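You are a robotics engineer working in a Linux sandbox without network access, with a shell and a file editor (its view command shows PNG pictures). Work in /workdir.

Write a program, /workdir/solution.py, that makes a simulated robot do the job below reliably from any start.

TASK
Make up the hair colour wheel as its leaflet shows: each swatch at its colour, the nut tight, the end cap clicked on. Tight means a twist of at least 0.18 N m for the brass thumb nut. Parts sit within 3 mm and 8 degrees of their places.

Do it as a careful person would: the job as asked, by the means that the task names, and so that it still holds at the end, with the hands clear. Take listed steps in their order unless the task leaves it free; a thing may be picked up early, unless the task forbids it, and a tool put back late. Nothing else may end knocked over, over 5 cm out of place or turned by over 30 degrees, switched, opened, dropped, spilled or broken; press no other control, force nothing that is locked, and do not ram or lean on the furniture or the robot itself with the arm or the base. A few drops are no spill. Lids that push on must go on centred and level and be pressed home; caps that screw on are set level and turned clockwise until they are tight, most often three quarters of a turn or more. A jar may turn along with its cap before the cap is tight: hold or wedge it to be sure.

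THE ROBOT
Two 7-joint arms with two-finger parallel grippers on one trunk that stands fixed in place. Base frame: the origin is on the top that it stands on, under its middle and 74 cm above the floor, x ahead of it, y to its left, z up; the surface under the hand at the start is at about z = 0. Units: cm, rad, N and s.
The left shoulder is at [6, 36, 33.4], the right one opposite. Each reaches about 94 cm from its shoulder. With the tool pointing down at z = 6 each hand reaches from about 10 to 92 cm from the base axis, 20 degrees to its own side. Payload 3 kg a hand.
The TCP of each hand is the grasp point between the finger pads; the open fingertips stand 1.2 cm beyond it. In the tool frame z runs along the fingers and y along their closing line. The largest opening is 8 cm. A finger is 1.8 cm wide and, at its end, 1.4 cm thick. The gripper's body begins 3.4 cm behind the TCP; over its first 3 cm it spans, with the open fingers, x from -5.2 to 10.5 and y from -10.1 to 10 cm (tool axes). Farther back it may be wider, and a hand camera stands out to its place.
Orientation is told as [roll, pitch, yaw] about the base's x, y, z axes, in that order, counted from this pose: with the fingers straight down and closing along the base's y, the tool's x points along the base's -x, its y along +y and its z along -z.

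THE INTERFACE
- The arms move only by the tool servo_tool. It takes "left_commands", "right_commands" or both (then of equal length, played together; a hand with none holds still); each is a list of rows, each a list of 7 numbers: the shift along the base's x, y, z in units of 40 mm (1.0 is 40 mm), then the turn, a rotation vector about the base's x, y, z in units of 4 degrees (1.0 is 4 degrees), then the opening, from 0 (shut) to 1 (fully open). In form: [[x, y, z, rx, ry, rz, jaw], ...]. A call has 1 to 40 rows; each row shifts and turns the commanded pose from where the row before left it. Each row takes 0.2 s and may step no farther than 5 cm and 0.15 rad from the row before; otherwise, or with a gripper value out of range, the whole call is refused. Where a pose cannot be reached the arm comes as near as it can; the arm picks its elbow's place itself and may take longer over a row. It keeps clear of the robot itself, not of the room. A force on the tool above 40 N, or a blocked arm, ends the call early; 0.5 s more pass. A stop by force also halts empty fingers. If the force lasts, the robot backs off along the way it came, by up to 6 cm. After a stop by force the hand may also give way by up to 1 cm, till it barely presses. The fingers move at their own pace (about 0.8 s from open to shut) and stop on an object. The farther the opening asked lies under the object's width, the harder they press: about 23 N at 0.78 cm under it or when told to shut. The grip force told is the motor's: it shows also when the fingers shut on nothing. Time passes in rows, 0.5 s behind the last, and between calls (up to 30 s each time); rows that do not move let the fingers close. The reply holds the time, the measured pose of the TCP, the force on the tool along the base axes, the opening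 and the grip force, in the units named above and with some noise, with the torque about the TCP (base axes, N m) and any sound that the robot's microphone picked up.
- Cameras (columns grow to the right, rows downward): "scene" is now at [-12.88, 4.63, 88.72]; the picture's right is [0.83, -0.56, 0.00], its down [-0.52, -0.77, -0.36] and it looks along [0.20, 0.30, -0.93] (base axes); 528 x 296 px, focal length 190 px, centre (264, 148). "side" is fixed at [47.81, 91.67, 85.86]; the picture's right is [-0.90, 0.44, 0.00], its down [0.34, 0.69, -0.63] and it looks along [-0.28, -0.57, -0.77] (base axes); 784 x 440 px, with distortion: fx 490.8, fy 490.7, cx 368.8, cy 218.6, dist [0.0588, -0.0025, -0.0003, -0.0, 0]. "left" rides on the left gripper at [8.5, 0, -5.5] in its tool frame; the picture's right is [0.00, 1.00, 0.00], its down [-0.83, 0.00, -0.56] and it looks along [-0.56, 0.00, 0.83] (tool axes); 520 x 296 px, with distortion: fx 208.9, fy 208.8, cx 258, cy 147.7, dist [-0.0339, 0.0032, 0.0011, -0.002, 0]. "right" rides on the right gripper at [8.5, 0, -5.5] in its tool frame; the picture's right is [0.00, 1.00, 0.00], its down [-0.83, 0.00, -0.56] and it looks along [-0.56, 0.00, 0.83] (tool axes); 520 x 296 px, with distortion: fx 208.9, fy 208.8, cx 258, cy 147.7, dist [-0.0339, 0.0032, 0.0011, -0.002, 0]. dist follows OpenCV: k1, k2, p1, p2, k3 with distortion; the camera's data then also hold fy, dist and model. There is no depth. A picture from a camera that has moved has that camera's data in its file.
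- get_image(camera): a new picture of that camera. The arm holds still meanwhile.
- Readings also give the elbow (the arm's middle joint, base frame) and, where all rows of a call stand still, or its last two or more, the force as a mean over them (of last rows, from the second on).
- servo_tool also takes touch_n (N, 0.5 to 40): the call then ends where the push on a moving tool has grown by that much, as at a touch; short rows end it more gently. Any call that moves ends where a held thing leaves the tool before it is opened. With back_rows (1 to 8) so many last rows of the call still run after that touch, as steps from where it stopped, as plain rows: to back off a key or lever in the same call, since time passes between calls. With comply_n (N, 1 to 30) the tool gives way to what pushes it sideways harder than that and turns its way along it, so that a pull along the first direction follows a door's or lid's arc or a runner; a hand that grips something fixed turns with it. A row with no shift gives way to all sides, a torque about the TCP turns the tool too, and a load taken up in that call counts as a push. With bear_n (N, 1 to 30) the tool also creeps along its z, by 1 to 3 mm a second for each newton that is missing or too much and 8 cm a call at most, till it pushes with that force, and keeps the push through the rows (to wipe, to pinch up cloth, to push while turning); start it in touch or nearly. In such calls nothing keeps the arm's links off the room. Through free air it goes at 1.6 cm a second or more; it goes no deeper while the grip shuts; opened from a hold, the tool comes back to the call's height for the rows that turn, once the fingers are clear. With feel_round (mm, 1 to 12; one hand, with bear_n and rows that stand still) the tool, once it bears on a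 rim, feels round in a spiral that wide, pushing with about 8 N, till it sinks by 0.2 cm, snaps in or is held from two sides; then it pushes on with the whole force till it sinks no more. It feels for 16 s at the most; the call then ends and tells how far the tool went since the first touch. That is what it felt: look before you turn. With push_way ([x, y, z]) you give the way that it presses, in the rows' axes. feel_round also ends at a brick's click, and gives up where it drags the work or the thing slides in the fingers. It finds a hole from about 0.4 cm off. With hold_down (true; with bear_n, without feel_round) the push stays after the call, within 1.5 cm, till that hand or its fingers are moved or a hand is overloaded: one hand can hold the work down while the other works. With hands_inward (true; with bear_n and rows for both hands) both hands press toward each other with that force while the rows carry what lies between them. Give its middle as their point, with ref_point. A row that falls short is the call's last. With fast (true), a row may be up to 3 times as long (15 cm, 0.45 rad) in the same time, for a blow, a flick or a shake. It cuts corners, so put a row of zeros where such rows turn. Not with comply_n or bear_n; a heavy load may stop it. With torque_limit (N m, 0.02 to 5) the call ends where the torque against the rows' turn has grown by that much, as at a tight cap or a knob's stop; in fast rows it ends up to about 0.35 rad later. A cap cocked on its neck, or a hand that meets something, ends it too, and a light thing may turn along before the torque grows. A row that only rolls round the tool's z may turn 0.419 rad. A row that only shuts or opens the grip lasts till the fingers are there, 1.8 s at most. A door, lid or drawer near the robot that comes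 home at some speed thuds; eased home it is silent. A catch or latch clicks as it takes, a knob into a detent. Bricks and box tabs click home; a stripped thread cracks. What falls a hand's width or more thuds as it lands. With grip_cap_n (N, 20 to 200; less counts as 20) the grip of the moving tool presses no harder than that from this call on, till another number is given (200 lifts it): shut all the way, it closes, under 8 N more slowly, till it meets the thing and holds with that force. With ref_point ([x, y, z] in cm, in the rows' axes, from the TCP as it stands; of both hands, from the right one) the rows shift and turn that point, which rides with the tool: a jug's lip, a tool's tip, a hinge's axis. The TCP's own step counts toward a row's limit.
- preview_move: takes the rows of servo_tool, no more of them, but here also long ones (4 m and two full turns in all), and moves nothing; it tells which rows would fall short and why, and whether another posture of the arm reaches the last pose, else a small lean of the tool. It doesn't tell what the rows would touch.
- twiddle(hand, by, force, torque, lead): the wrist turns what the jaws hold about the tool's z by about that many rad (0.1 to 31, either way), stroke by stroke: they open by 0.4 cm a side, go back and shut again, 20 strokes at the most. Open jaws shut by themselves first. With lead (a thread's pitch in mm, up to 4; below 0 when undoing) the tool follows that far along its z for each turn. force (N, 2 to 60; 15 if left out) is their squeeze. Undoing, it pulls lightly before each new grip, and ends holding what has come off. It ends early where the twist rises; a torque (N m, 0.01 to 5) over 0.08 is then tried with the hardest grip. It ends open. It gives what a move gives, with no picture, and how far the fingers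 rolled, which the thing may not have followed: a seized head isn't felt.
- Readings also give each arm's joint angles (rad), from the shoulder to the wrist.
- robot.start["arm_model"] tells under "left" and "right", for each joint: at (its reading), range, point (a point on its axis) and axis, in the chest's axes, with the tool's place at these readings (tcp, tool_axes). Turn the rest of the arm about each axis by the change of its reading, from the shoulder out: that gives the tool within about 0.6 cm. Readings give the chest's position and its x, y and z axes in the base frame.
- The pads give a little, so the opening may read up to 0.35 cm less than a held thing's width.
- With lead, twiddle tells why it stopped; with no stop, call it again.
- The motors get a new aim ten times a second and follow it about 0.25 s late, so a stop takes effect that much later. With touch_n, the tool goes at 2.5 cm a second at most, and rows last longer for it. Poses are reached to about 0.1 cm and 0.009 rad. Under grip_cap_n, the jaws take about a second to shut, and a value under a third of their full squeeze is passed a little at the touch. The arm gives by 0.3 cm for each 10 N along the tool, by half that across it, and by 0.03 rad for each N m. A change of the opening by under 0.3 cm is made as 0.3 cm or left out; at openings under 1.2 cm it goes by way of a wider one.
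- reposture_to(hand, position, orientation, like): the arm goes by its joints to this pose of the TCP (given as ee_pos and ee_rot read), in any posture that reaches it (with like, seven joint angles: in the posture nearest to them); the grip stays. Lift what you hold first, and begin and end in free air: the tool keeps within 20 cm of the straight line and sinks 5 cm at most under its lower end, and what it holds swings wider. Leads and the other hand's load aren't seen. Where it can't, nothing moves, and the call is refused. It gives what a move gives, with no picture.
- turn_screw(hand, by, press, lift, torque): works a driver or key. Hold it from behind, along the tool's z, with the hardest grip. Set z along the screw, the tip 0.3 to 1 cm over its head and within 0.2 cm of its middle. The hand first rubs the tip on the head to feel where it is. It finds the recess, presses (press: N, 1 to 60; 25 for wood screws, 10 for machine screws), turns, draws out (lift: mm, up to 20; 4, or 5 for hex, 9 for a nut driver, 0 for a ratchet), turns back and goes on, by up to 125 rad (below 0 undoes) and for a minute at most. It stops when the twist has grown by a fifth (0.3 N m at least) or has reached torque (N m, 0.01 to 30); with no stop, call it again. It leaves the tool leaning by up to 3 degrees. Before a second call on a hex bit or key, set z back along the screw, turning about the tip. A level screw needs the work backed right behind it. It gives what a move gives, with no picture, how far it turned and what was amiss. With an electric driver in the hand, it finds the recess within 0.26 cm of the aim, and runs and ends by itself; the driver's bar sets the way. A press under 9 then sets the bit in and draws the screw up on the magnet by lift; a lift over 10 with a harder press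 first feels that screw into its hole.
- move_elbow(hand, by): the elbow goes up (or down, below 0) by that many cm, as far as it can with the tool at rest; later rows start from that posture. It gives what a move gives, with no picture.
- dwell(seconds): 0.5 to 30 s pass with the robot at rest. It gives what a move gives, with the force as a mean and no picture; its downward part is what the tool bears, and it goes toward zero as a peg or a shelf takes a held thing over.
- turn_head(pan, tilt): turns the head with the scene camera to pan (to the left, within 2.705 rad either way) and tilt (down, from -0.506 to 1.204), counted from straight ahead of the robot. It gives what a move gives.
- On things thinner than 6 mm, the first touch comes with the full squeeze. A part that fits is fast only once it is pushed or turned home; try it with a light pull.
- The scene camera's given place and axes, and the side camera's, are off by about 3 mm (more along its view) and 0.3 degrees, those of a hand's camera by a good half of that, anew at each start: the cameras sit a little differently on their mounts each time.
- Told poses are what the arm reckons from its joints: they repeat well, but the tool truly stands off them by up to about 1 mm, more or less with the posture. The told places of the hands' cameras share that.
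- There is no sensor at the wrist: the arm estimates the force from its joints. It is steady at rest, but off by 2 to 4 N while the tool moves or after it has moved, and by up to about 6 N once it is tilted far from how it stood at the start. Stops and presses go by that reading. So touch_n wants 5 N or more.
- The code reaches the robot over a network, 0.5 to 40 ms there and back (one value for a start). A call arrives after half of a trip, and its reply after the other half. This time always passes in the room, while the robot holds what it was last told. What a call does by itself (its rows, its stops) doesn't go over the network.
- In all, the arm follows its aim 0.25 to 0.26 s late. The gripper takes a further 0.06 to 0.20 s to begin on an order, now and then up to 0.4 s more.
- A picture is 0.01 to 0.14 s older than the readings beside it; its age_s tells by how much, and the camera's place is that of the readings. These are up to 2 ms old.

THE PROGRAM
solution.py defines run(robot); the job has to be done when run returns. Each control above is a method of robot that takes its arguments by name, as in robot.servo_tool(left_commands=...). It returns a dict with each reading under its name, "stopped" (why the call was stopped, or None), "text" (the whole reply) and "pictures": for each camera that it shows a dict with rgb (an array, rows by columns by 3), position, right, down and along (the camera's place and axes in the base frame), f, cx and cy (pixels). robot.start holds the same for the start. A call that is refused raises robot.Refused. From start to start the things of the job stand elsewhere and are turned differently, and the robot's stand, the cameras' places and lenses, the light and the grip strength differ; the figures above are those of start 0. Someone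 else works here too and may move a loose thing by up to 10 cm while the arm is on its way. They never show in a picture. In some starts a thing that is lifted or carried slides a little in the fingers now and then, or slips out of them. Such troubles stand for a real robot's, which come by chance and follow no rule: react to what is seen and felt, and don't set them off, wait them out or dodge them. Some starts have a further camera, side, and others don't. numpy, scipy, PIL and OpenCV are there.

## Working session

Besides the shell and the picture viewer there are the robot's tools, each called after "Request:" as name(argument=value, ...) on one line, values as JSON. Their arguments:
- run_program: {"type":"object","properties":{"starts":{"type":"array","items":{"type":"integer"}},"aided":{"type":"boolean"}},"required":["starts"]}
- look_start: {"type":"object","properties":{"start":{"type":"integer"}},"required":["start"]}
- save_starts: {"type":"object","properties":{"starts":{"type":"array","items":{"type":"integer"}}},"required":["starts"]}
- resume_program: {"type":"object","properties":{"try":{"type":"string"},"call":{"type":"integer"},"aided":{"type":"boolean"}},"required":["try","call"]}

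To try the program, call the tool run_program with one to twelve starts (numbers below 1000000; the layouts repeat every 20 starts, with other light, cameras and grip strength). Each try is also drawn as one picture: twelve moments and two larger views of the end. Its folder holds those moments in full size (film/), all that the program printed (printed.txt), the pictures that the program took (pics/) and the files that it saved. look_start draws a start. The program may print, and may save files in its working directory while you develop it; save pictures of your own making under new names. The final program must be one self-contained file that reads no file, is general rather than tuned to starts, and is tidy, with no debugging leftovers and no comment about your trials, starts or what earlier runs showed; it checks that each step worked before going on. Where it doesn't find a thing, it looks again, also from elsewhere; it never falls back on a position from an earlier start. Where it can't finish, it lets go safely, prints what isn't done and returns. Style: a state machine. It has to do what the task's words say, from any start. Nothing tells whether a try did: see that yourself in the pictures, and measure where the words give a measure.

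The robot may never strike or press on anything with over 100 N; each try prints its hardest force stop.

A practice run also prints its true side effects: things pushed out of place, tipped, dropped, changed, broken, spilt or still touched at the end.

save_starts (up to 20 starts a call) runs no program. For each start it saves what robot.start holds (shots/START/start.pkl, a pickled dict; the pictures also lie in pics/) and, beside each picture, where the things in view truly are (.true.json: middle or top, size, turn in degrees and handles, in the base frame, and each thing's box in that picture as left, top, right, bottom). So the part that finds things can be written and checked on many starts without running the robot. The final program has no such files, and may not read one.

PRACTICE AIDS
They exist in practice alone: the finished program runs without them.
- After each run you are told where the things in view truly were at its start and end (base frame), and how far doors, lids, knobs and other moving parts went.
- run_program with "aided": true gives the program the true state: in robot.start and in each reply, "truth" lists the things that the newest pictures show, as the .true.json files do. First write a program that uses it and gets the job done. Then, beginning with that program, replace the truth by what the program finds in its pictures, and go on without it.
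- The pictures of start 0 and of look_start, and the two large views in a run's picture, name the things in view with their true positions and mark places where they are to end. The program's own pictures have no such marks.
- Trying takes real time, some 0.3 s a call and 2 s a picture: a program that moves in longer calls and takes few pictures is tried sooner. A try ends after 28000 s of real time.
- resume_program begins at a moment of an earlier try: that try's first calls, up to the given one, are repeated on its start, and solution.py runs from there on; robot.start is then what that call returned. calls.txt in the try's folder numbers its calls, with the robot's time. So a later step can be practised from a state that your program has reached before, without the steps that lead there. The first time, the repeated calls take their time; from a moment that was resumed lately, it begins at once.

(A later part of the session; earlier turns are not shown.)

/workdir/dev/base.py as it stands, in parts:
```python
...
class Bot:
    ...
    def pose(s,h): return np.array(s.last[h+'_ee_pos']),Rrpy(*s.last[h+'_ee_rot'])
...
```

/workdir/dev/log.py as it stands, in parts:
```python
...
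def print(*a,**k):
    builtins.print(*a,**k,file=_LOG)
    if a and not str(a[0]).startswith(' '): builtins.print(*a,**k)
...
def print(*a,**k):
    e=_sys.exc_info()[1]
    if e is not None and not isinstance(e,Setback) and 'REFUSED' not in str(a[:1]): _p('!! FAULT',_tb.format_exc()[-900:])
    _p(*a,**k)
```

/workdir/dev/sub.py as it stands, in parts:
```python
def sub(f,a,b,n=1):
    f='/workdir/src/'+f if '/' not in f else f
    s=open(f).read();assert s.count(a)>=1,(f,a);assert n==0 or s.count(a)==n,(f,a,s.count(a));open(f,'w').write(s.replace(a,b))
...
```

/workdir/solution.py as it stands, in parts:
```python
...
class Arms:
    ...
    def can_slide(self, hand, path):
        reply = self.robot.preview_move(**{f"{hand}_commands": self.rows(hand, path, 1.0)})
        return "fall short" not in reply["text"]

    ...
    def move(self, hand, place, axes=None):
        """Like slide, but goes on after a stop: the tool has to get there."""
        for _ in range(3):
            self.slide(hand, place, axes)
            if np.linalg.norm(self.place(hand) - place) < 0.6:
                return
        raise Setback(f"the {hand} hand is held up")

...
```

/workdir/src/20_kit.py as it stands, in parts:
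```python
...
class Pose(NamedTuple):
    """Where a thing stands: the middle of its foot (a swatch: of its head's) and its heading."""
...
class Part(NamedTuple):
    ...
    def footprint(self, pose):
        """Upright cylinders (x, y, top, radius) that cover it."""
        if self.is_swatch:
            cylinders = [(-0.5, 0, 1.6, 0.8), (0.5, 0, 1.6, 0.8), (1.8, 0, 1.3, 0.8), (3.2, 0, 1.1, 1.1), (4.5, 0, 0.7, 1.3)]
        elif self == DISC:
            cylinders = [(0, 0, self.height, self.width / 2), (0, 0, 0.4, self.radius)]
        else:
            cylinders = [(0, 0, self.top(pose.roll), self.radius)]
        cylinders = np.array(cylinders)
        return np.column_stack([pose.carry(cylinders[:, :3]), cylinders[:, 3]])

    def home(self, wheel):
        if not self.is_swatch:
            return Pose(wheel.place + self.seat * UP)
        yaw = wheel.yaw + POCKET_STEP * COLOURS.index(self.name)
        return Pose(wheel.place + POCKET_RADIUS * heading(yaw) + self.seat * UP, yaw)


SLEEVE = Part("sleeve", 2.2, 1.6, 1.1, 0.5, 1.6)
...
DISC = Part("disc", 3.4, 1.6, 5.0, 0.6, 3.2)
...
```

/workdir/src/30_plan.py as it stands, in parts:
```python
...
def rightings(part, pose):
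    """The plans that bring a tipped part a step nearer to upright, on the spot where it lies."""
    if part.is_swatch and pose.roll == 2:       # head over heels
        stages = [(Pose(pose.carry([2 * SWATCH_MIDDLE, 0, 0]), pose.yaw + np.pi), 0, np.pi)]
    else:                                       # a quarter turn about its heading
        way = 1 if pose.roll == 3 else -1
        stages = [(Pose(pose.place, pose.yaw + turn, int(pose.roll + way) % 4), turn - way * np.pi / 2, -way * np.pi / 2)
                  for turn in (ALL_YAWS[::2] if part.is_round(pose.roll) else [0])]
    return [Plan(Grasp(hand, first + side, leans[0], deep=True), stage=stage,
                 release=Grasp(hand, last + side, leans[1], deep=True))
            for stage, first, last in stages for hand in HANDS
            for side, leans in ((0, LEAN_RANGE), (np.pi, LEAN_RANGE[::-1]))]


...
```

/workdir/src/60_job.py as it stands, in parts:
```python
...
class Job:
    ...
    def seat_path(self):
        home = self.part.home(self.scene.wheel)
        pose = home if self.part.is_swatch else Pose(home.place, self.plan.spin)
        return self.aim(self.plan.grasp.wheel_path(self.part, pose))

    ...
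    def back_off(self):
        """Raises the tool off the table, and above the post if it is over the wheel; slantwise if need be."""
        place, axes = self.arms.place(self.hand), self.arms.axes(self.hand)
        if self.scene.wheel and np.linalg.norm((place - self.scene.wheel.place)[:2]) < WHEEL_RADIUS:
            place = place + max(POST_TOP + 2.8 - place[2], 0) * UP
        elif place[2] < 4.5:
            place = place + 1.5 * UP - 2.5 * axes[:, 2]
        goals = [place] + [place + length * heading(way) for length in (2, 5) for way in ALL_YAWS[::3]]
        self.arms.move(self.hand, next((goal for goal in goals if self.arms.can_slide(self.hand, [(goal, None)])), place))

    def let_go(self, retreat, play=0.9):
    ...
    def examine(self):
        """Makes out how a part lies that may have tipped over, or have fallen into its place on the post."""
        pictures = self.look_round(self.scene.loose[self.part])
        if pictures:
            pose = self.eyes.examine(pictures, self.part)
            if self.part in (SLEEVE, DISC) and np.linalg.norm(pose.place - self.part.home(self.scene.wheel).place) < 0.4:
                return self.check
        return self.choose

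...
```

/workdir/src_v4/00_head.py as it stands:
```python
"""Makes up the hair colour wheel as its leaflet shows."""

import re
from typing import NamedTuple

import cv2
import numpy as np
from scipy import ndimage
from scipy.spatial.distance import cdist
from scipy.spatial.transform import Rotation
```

```bash
cd /workdir; cat src/[0-9]*.py > /tmp/s.py; awk 'length>120{print FILENAME": "FNR": "length}' src/*.py; python - <<'E'
import ast,re,collections
s=open('/tmp/s.py').read()
t=ast.parse(s)
names=[]
for n in ast.walk(t):
    if isinstance(n,(ast.FunctionDef,ast.ClassDef)): names.append(n.name)
for n in t.body:
    if isinstance(n,ast.Assign):
        for x in ast.walk(n.targets[0]):
            if isinstance(x,ast.Name): names.append(x.id)
    if isinstance(n,(ast.Import,ast.ImportFrom)):
        names+= [a.asname or a.name for a in n.names]
for n in sorted(set(names)):
    c=len(re.findall(r'\b'+n+r'\b',s))
    if c<2: print('unused',n)
E
python -m pyflakes /tmp/s.py 2>&1 | head; sed -n 1,451p src/10_motion.py
```

```text
src/20_kit.py: 66: 125
src/30_plan.py: 96: 121
src/60_job.py: 128: 122
src/60_job.py: 224: 121
unused ndimage
python3.13: No module named pyflakes
# --------------------------------------------------------------------------------------
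# Arm geometry
# --------------------------------------------------------------------------------------

HANDS = ("left", "right")
UP = np.array([0.0, 0.0, 1.0])
TOOL_DOWN = np.diag([-1.0, 1.0, -1.0])
MIRROR = np.array([1.0, -1.0, 1.0])         # the left arm moves as the right one's mirror image
CAMERA_MOUNT = np.array([8.5, 0.0, -5.5])
SHOULDER = np.array([6.0, -36.0, 33.4])
ELBOW_OFFSET, UPPER_ARM, FOREARM, WRIST_OFFSET, WRIST_TO_TCP = 8.25, 31.6, 38.4, 8.8, 20.7
JOINT_LOW = np.array([-2.862, -1.727, -2.862, 0.105, -2.862, -0.575, -3.647])
JOINT_HIGH = np.array([2.862, 1.727, 2.862, 3.036, 2.862, 3.124, 2.076])
PARKED = np.array([-1.6, -0.35, 0.0, 2.2, 0.0, 1.3, -0.8])


def other(hand):
    return HANDS[1 - HANDS.index(hand)]


def wrap(angle):
    return (angle + np.pi) % (2 * np.pi) - np.pi


def heading(yaw):
    return np.array([np.cos(yaw), np.sin(yaw), 0.0])


def plane_turn(angle, i, j):
    """Rotation matrices that turn axis i toward axis j."""
    angle = np.asarray(angle, float)
    out = np.zeros(angle.shape + (3, 3))
    out[..., 3 - i - j, 3 - i - j] = 1
    out[..., i, i] = out[..., j, j] = np.cos(angle)
    out[..., j, i] = np.sin(angle)
    out[..., i, j] = -np.sin(angle)
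    return out


def rot_x(angle):
    return plane_turn(angle, 1, 2)


def rot_y(angle):
    return plane_turn(angle, 2, 0)


def rot_z(angle):
    return plane_turn(angle, 0, 1)


def tool_axes(yaw, lean=0.0):
    """Fingers down, camera looking toward yaw; a positive lean lifts the camera over the TCP."""
    return rot_z(yaw) @ rot_y(lean) @ TOOL_DOWN


def link_frames(hand, q):
    """Origins (n, 7, 3) and axes (n, 7, 3, 3) of the links; the last link's frame is the tool's."""
    q = np.atleast_2d(q)
    axes, turned = [], np.eye(3)
    for joint in range(7):
        turned = turned @ (rot_y if joint % 2 else rot_z)(q[:, joint])
        axes.append(turned)
    shoulder = np.broadcast_to(SHOULDER, (len(q), 3))
    elbow = shoulder + axes[2] @ np.array([ELBOW_OFFSET, 0, UPPER_ARM])
    wrist = elbow + axes[3] @ np.array([-ELBOW_OFFSET, 0, FOREARM])
    tcp = wrist + axes[5] @ np.array([-WRIST_OFFSET, 0, WRIST_TO_TCP])
    origins = np.stack([shoulder, shoulder, elbow, elbow, wrist, wrist, tcp], 1)
    axes = np.stack(axes, 1)
    if hand == "left":
        return origins * MIRROR, axes * np.outer(MIRROR, MIRROR)
    return origins, axes


def tool_pose(hand, q):
    origins, axes = link_frames(hand, q)
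    return origins[0, -1], axes[0, -1]


def postures(hand, place, axes, count=130):
    """All joint angles that put the tool at a pose, sampled over the last joint."""
    if hand == "left":
        place, axes = place * MIRROR, axes * np.outer(MIRROR, MIRROR)
    q7 = np.linspace(JOINT_LOW[6], JOINT_HIGH[6], count)
    axes6 = axes @ rot_z(-q7)
    reach = place - WRIST_TO_TCP * axes[:, 2] + WRIST_OFFSET * axes6[:, :, 0] - SHOULDER
    upper, fore = np.hypot(ELBOW_OFFSET, UPPER_ARM), np.hypot(ELBOW_OFFSET, FOREARM)
    bend = ((reach ** 2).sum(1) - upper ** 2 - fore ** 2) / (2 * upper * fore)
    q4 = (np.arccos(np.clip(bend, -1, 1))
          + np.arctan2(ELBOW_OFFSET, UPPER_ARM) + np.arctan2(ELBOW_OFFSET, FOREARM))
    reach4 = rot_y(-q4) @ np.array([ELBOW_OFFSET, 0, UPPER_ARM]) + [-ELBOW_OFFSET, 0, FOREARM]
    reach6 = np.einsum("nij,ni->nj", axes6, reach)
    swing = reach4[:, 2] / np.hypot(reach6[:, 0], reach6[:, 2])
    valid = (abs(bend) < 1) & (abs(swing) < 1)
    found = []
    for wrist_sign in (1, -1):
        q6 = np.arctan2(-reach6[:, 0], reach6[:, 2]) + wrist_sign * np.arccos(np.clip(swing, -1, 1))
        q6 = wrap(q6 - 1.5) + 1.5
        reach5 = np.einsum("nij,nj->ni", rot_y(q6), reach6)
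        q5 = wrap(-np.arctan2(reach5[:, 1], reach5[:, 0]) + np.arctan2(reach4[:, 1], reach4[:, 0]))
        axes3 = axes6 @ rot_y(-q6) @ rot_z(-q5) @ rot_y(-q4)
        for sign in (1, -1):
            q1 = np.arctan2(sign * axes3[:, 1, 2], sign * axes3[:, 0, 2])
            q2 = sign * np.arccos(np.clip(axes3[:, 2, 2], -1, 1))
            q3 = np.arctan2(sign * axes3[:, 2, 1], -sign * axes3[:, 2, 0])
            found.append(np.stack([q1, q2, q3, q4, q5, q6, q7], 1)[valid])
    q = np.vstack(found)
    return q[((q > JOINT_LOW) & (q < JOINT_HIGH)).all(1)]


def follow(hand, q, place, axes):
    """Carries postures to a nearby pose with the least joint motion; also tells which arrive."""
    q = np.array(q, float)
    for step in range(9):
        origins, links = link_frames(hand, q)
        shift = (place - origins[:, -1]) / 30
        turn = Rotation.from_matrix(axes @ links[:, -1].transpose(0, 2, 1)).as_rotvec()
        miss = np.hstack([shift, turn])
        size = np.linalg.norm(miss, axis=1, keepdims=True)
        if size.max() < 1e-3 or step == 8:
            break
        hinges = np.stack([links[:, j, :, 2 - j % 2] for j in range(7)], 1)
        if hand == "left":
            hinges = hinges * np.array([-1, 1, -1, 1, -1, 1, -1])[:, None]
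        jacobian = np.concatenate([np.cross(hinges, origins[:, -1:] - origins) / 30, hinges], 2)
        normal = jacobian.transpose(0, 2, 1) @ jacobian + 1e-4 * np.eye(6)
        miss *= np.minimum(1, 0.15 / (size + 1e-9))
        q += (jacobian @ np.linalg.solve(normal, miss[..., None]))[..., 0]
    return q, size[:, 0] < 3e-3


# --------------------------------------------------------------------------------------
# Keeping clear: the robot as spheres (link, x, y, z, radius), the room as simple solids
# --------------------------------------------------------------------------------------

def beads(link, start, end, radius, count=2):
    return [(link, *point, radius) for point in np.linspace(start, end, count)]


BODY = np.array(
    beads(0, (0, 0, -17), (0, -2, -8), 6.3) + beads(0, (0, -1, 0), (0, -7.5, 0), 6.0)
    + beads(1, (0, 3, 0), (0, 7.5, 0), 6.0) + beads(1, (0, 3, 7), (0, 0, 17), 5.9, 3)
    + beads(2, (-8.2, 0, -11), (-7, 1, -6), 5.6) + beads(2, (0, 2, 0), (0, 6, 0), 5.5)
    + beads(3, (0, -2, 0), (0, -6, 0), 5.8) + beads(3, (-7, -1, 6), (-8.2, 0, 11), 5.6)
    + beads(4, (0, 0, -22), (0, 3, -18), 5.5) + beads(4, (0, 6, -13), (0, 8, -6), 3.9)
    + beads(4, (0, 4.5, 0), (0, 8, 0), 4.8) + beads(5, (0, 0, 0), (-4, 0, 0), 5.4)
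    + beads(5, (-8.8, 0, -3.5), (-8.8, 0, 1), 4.6) + beads(6, (0, 0, -15.5), (0, 0, -12.5), 4.8)
    + beads(6, (0, -6.5, -12.5), (0, 6.5, -12.5), 2.2) + beads(6, (0, -7.8, -9), (0, 7.8, -9), 2.6, 5)
    + beads(6, (0, -8, -5.6), (0, 8, -5.6), 2.2, 6) + beads(6, (-4.1, 0, -5.7), (-4.1, 0, -7.5), 1.6)
    + beads(6, (5, 0, -8), (5, 0, -8), 1.2, 1) + beads(6, (9.2, 0, -6.3), (9.2, 0, -6.3), 1.9, 1)
    + beads(6, (0, -3, -2), (0, 3, -2), 1.2) + beads(6, (0, -2, 0), (0, 2, 0), 1.0))
LINK, RADIUS = BODY[:, 0].astype(int), BODY[:, 4]
MOVING, HAND_LINK = LINK >= 2, LINK == 6
HULL = np.array([(x, y, -3.4) for x in (-1.9, 1.9) for y in np.linspace(-10, 10, 11)]
                + [(x, y, z) for x, z in ((-5.2, -4.5), (8.0, -4.7), (10.6, -4.7)) for y in (-2, 0, 2)])
FIXED = np.array(
    [bead for y in (35.3, -35.3) for bead in
     beads(0, (6, y, 0), (6, y, 6), 10.0) + beads(0, (6, y, 12), (6, y, 12), 9.4, 1)
     + beads(0, (-3, y - 1, 3), (-3, y + 1, 3), 9.5)]
    + beads(0, (0, 0, 1), (0, 0, 5), 6.2) + beads(0, (0, 0, 10), (-10, 0, 11), 4.6, 4)
    + beads(0, (-0.5, 0, 14), (-11, 0, 78), 3.6, 14) + beads(0, (-11, 0, 88), (-11, 0, 88), 11, 1))[:, 1:]
NEAR, FAR = np.nonzero((LINK[:, None] <= 1) & (LINK >= 4) | (LINK[:, None] == 2) & (LINK >= 5))
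LOAD = np.array([[0, 0, 0.5], [4, 0, 0.5], [-4, 0, 0.5], [0, 4, 0.5], [0, -4, 0.5]])
LEAFLET_WIDTH, LEAFLET_HEIGHT, LEAFLET_LEAN = 42.0, 26.5, np.radians(30)
WORK_SPAN = 57.0    # the kit lies within this distance of the wheel; beyond it are other people's things


def body_spheres(hand, q):
    origins, axes = link_frames(hand, q)
    offsets = BODY[:, 1:4] * (MIRROR if hand == "left" else 1)
    centres = origins[:, LINK] + np.einsum("nkij,kj->nki", axes[:, LINK], offsets)
    return centres, origins[:, -1], axes[:, -1]


def sphere_gaps(centres, radii, others, other_radii):
    """For each posture, the least gap between its spheres and some standing spheres."""
    gaps = cdist(centres.reshape(-1, 3), others) - other_radii
    return (gaps.min(1).reshape(centres.shape[:2]) - radii).min(1)


def strain(q, slack):
    """Ranks postures: roomy ones with the shoulder, the elbow and the wrist at ease come out lowest."""
    twist = abs(q[:, [0, 1, 2, 4]]) @ [0.1, 0.3, 0.15, 0.4] + 6 * np.maximum(q[:, 3] - 2.7, 0)
    return twist + 0.5 * np.maximum(3.5 - slack, 0) + 2.5 * np.maximum(1.5 - slack, 0)


class Room:
    """What the arms must keep clear of, as far as it is known."""

    def __init__(self):
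        self.leaflet = None     # the middle of its front edge, heading toward its back
        self.post = None
        self.dead_ends = []     # (hand, place, axes) that the tool turned out not to get to
        self.rng = np.random.default_rng(0)

    def unseen_gap(self, points):
        """The gap to what may stand where the table has not been looked over."""
        x, y, z = np.moveaxis(points, -1, 0)
        gap = np.minimum(np.maximum(z - LEAFLET_HEIGHT, 40 - x), z - 12)
        return gap if self.leaflet is None else np.maximum(gap, WORK_SPAN - abs(y - self.post[1]))

    def leaflet_gap(self, points):
        if self.leaflet is None:
            return self.unseen_gap(points)
        local = (points - self.leaflet.place) @ rot_z(self.leaflet.yaw)
        face = np.maximum(local[..., 2] * np.sin(LEAFLET_LEAN) - local[..., 0] * np.cos(LEAFLET_LEAN),
                          local[..., 2] - LEAFLET_HEIGHT)
        side = abs(local[..., 1]) - LEAFLET_WIDTH / 2
        return np.hypot(np.maximum(face, 0), np.maximum(side, 0)) + np.minimum(np.maximum(face, side), 0)

    def margins(self, hand, q, other_q, travelling=False):
        """By how many cm each posture (columns) keeps each margin (rows); below zero it does not."""
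        q = np.atleast_2d(q)
        centres, tcp, axes = body_spheres(hand, q)
        moving, radii = centres[:, MOVING], RADIUS[MOVING]
        x, y, z = np.moveaxis(moving, -1, 0)
        gaps = [
            (np.linalg.norm(centres[:, NEAR] - centres[:, FAR], axis=2)
             - RADIUS[NEAR] - RADIUS[FAR]).min(1) - 2.1,
            sphere_gaps(moving, radii, FIXED[:, :3], FIXED[:, 3]),
            sphere_gaps(moving, radii, body_spheres(other(hand), other_q)[0][0], RADIUS) - 2.2,
            (self.leaflet_gap(moving) - radii - 0.7).min(1) / (3.5 if travelling else 1.3),
            (z - radii)[:, ~HAND_LINK[MOVING]].min(1) - 4,
            4 * ((tcp[:, 2:] + axes[:, 2] @ HULL.T).min(1) - 0.3),
            (np.min([72 - x, x + 50, 88 - z], 0) - radii).min(1),
            (np.maximum(abs(y), x + 4) - radii).min(1),     # never round behind the trunk
            25 * np.minimum(q - JOINT_LOW, JOINT_HIGH - q).min(1),
        ]
        if travelling:
            load = tcp[:, None] + np.einsum("nij,kj->nki", axes, LOAD)
            lowest = np.concatenate([load - 1.5 * UP, moving - radii[:, None] * UP], 1)
            gaps += [lowest[..., 2].min(1) - 2.5, self.leaflet_gap(load).min(1) - 1.5,
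                     (self.unseen_gap(moving) - radii).min(1) / 2.5,
                     sphere_gaps(load, -1.0, FIXED[:, :3], FIXED[:, 3]), -8 * axes[:, 2, 2]]
            if self.post is not None:
                aside = np.linalg.norm(lowest[..., :2] - self.post[:2], axis=2)
                gaps += [np.maximum(aside - 6, lowest[..., 2] - 7.5).min(1),
                         np.maximum(aside - 13, lowest[..., 2] - 3.8).min(1)]
        return np.array(gaps)

    def slack(self, hand, q, other_q, travelling=False):
        return self.margins(hand, q, other_q, travelling).min(0)

    def stances(self, hand, path, other_q):
        """Postures at the first of two poses from which the tool gets to the second, with their slack."""
        found = [(np.zeros((0, 7)), np.zeros(0))]
        if any(hand == tried and np.linalg.norm(path[1][0] - place) < 1 and np.linalg.norm(path[1][1] - axes) < 0.2
               for tried, place, axes in self.dead_ends):
            return found[0]
        for first in (1, 0):
            q = postures(hand, *path[first])
            slack = self.slack(hand, q, other_q) if len(q) else np.zeros(0)
            q, slack = q[slack > 0], slack[slack > 0]
            if not len(q):
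                break
            moved, arrived = follow(hand, q, *path[1 - first])
            slack = np.minimum(slack, self.slack(hand, moved, other_q))
            usable = arrived & (abs(moved - q).max(1) < 0.9) & (slack > 0)
            found.append(((moved if first else q)[usable], slack[usable]))
            if (slack[usable] > 1.5).any():
                break
        return tuple(np.concatenate(column) for column in zip(*found))

    def route(self, hand, start, goal, other_q):
        """Joint-space waypoints from start to goal, joined by clear straight moves, or None."""
        ends = np.array([start, goal])
        at_ends = np.minimum(self.margins(hand, ends, other_q, True) - 0.2, 0.1)

        def clear(a, b):
            """The margins grow from what the ends leave to 2 cm away from them."""
            steps = np.linspace(a, b, int(abs(b - a).max() / 0.04) + 2)
            away = abs(steps[:, None] - ends).max(2)
            needed = np.minimum(2.0, (at_ends[:, None] + 2.0 * away).min(2))
            return all((self.margins(hand, steps[k::4], other_q, True) > needed[:, k::4]).all()
                       for k in (2, 0, 1, 3) if k < len(steps))

        if clear(start, goal):
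            return [goal]
        middle = ends.mean(0)
        for spread in (0.2, 0.4, 0.7):
            vias = middle + self.rng.normal(0, spread, (300, 7))
            vias = vias[self.slack(hand, vias, other_q, True) > 2.5]
            length = np.linalg.norm(vias - start, axis=1) + np.linalg.norm(vias - goal, axis=1)
            origins, axes = link_frames(hand, vias)
            lofty = 4 * axes[:, -1, 2, 2] + 0.06 * origins[:, -1, 2]
            for via in vias[np.argsort(length + lofty)[:25]]:
                if clear(start, via) and clear(via, goal):
                    return [via, goal]
        return self.grow_route(ends, clear)

    def grow_route(self, ends, clear):
        """Grows a random tree from either end till they meet, then cuts the corners."""
        trees = [[[ends[0]]], [[ends[1]]]]

        def extend(tree, target, stride):
            branch = min(tree, key=lambda path: np.linalg.norm(path[-1] - target))
            step = target - branch[-1]
            node = branch[-1] + step * min(1, stride / (np.linalg.norm(step) + 1e-9))
            if not clear(branch[-1], node):
                return None
            tree.append(branch + [node])
            return node

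        for attempt in range(1200):
            side = attempt % 2
            target = ends[0] + (ends[1] - ends[0]) * self.rng.random() + self.rng.normal(0, 1, 7)
            node = extend(trees[side], target, self.rng.uniform(0.3, 1.2))
            if node is None:
                continue
            if extend(trees[1 - side], node, 99) is not None:
                path, short = trees[0][-1] + trees[1][-1][::-1][1:], [0]
                while short[-1] < len(path) - 1:
                    short.append(next(k for k in range(len(path) - 1, short[-1], -1)
                                      if k == short[-1] + 1 or clear(path[short[-1]], path[k])))
                return [path[k] for k in short[1:]]
            extend(trees[1 - side], node, 0.6)
        return None


# --------------------------------------------------------------------------------------
# Driving the arms
# --------------------------------------------------------------------------------------

class Setback(Exception):
    """A step did not go as meant; the state machine decides what to try next."""


class Impasse(Setback):
    """A setback after which there is nothing left to try."""


class Arms:
    """The robot's calls in cm and rotation matrices, with the newest readings."""

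    def __init__(self, robot, room):
        self.robot, self.room = robot, room
        self.reading, self.sounds = robot.start, ""
        self.jaw = {hand: self.gap(hand) for hand in HANDS}

    def call(self, control, **arguments):
        try:
            self.reading = getattr(self.robot, control)(**arguments)
        except self.robot.Refused as refusal:
            raise Setback(f"{control} was refused: {refusal}") from None
        self.sounds += "".join(line for line in self.reading["text"].splitlines() if line.startswith("heard"))
        return self.reading

    def place(self, hand):
        return np.array(self.reading[f"{hand}_ee_pos"], float)

    def axes(self, hand):
        return Rotation.from_euler("xyz", self.reading[f"{hand}_ee_rot"]).as_matrix() @ TOOL_DOWN

    def joints(self, hand):
        return np.array(self.reading[f"{hand}_joint angles"], float)

    def gap(self, hand):
        return float(self.reading[f"{hand}_finger_gap"])

    def rows(self, hand, path, stride=2.0):
        """The rows that take the tool through some poses, along straight lines."""
        rows, here = [], (self.place(hand), self.axes(hand))
        for place, axes in path:
            axes = here[1] if axes is None else axes
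            shift, turn = place - here[0], Rotation.from_matrix(axes @ here[1].T).as_rotvec()
            count = int(np.ceil(max(np.linalg.norm(shift) / stride, np.linalg.norm(turn) / 0.12, 1e-6)))
            count = min(count, 40 // len(path))
            row = np.append(np.append(shift, np.degrees(turn)) / (4 * count), np.clip(self.jaw[hand] / 8, 0, 1))
            rows += [row.tolist()] * count
            here = place, axes
        return rows

    def servo(self, hand, rows, **options):
        return self.call("servo_tool", **{f"{hand}_commands": rows}, **options)

    def can_slide(self, hand, path):
        reply = self.robot.preview_move(**{f"{hand}_commands": self.rows(hand, path, 1.0)})
        return "fall short" not in reply["text"]

    def slide(self, hand, place, axes=None, stride=2.0, **options):
        """Moves the tool along a straight line; tells whether it ran without a stop."""
        return not self.servo(hand, self.rows(hand, [(place, axes)], stride), **options)["stopped"]

    def move(self, hand, place, axes=None):
        """Like slide, but goes on after a stop: the tool has to get there."""
        for _ in range(3):
            self.slide(hand, place, axes)
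            if np.linalg.norm(self.place(hand) - place) < 0.6:
                return
        raise Setback(f"the {hand} hand is held up")

    def set_jaw(self, hand, width):
        self.jaw[hand] = width
        if not self.slide(hand, self.place(hand)):
            self.slide(hand, self.place(hand))

    def feel(self, hand, **options):
        """Bears down where the tool stands."""
        self.servo(hand, self.rows(hand, [(self.place(hand), None)] * 8), **options)

    def travel(self, hand, goal):
        """Takes the arm through free air to a posture; tells whether it got there."""
        start = self.joints(hand)
        route = self.room.route(hand, start, goal, self.joints(other(hand)))
        return route is not None and all(self.swing(hand, *leg) for leg in zip([start] + route, route))

    def swing(self, hand, start, goal):
        """One straight joint move, in pieces where the tool would stray or the move is refused."""
        path = link_frames(hand, np.linspace(start, goal, 21))[0][:, -1]
        stray = np.linalg.norm(path - np.linspace(path[0], path[-1], 21), axis=1).max()
        place, axes = tool_pose(hand, goal)
        direct = stray < 14 and path[:, 2].min() > path[[0, -1], 2].min() - 3
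        if not (direct and self.reposture(hand, place, axes, goal)):
            if abs(goal - start).max() > 0.25:
                return self.swing(hand, start, (start + goal) / 2) and self.swing(hand, (start + goal) / 2, goal)
            self.slide(hand, place, axes)
        if self.reading["stopped"]:
            raise Setback(f"the {hand} arm was stopped on its way ({self.reading['stopped']})")
        return np.linalg.norm(self.place(hand) - place) < 1.5

    def reposture(self, hand, place, axes, like):
        angles = Rotation.from_matrix(axes @ TOOL_DOWN).as_euler("xyz")
        try:
            self.call("reposture_to", hand=hand, position=place.tolist(),
                      orientation=angles.tolist(), like=like.tolist())
        except Setback:
            return False
        return True

    def park(self, hand):
        if np.linalg.norm(self.place(hand) - tool_pose(hand, PARKED)[0]) > 3:
            if not any(self.travel(hand, PARKED) for _ in range(2)):
                raise Setback(f"there is no clear way back for the {hand} arm")

    def try_to_go(self, hand, poses):
        """Brings the tool to the first pose, in a posture from which the second can be reached."""
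        q, slack = self.room.stances(hand, poses, self.joints(other(hand)))
        rank = strain(q, slack) + 0.25 * np.linalg.norm(q - self.joints(hand), axis=1)
        for _ in range(3):
            if not np.isfinite(rank).any():
                break
            goal = q[np.argmin(rank)]
            if self.travel(hand, goal):
                return True
            rank[abs(q - goal).max(1) < 0.7] = np.inf
        self.room.dead_ends.append((hand, *poses[-1]))
        return False

    def go(self, hand, poses):
        if not self.try_to_go(hand, poses):
            raise Setback(f"there is no clear way for the {hand} arm")
```

```bash
cd /workdir/dev; cp -r ../src ../src_v5; python - <<'E'
from sub import *
sub('00_head.py','from scipy import ndimage\n','')
sub('20_kit.py','''            cylinders = [(-0.5, 0, 1.6, 0.8), (0.5, 0, 1.6, 0.8), (1.8, 0, 1.3, 0.8), (3.2, 0, 1.1, 1.1), (4.5, 0, 0.7, 1.3)]''','''            cylinders = [(-0.5, 0, 1.6, 0.8), (0.5, 0, 1.6, 0.8),
                         (1.8, 0, 1.3, 0.8), (3.2, 0, 1.1, 1.1), (4.5, 0, 0.7, 1.3)]''')
sub('30_plan.py','''        stages = [(Pose(pose.place, pose.yaw + turn, int(pose.roll + way) % 4), turn - way * np.pi / 2, -way * np.pi / 2)
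''','''        roll, across = int(pose.roll + way) % 4, -way * np.pi / 2
        stages = [(Pose(pose.place, pose.yaw + turn, roll), turn + across, across)
''')
sub('60_job.py','''        self.arms.move(self.hand, next((goal for goal in goals if self.arms.can_slide(self.hand, [(goal, None)])), place))
''','''        reachable = (goal for goal in goals if self.arms.can_slide(self.hand, [(goal, None)]))
        self.arms.move(self.hand, next(reachable, place))
''')
sub('60_job.py','''            if self.part in (SLEEVE, DISC) and np.linalg.norm(pose.place - self.part.home(self.scene.wheel).place) < 0.4:
''','''            home = self.part.home(self.scene.wheel)
            if self.part in (SLEEVE, DISC) and np.linalg.norm(pose.place - home.place) < 0.4:
''')
E
cd ..; awk 'length>120{print FILENAME": "FNR": "length}' src/*.py; cd dev; ./mk.sh < watch.py; cd ..; python -c "import ast;ast.parse(open('solution.py').read())"
```

```text
(no output)
```

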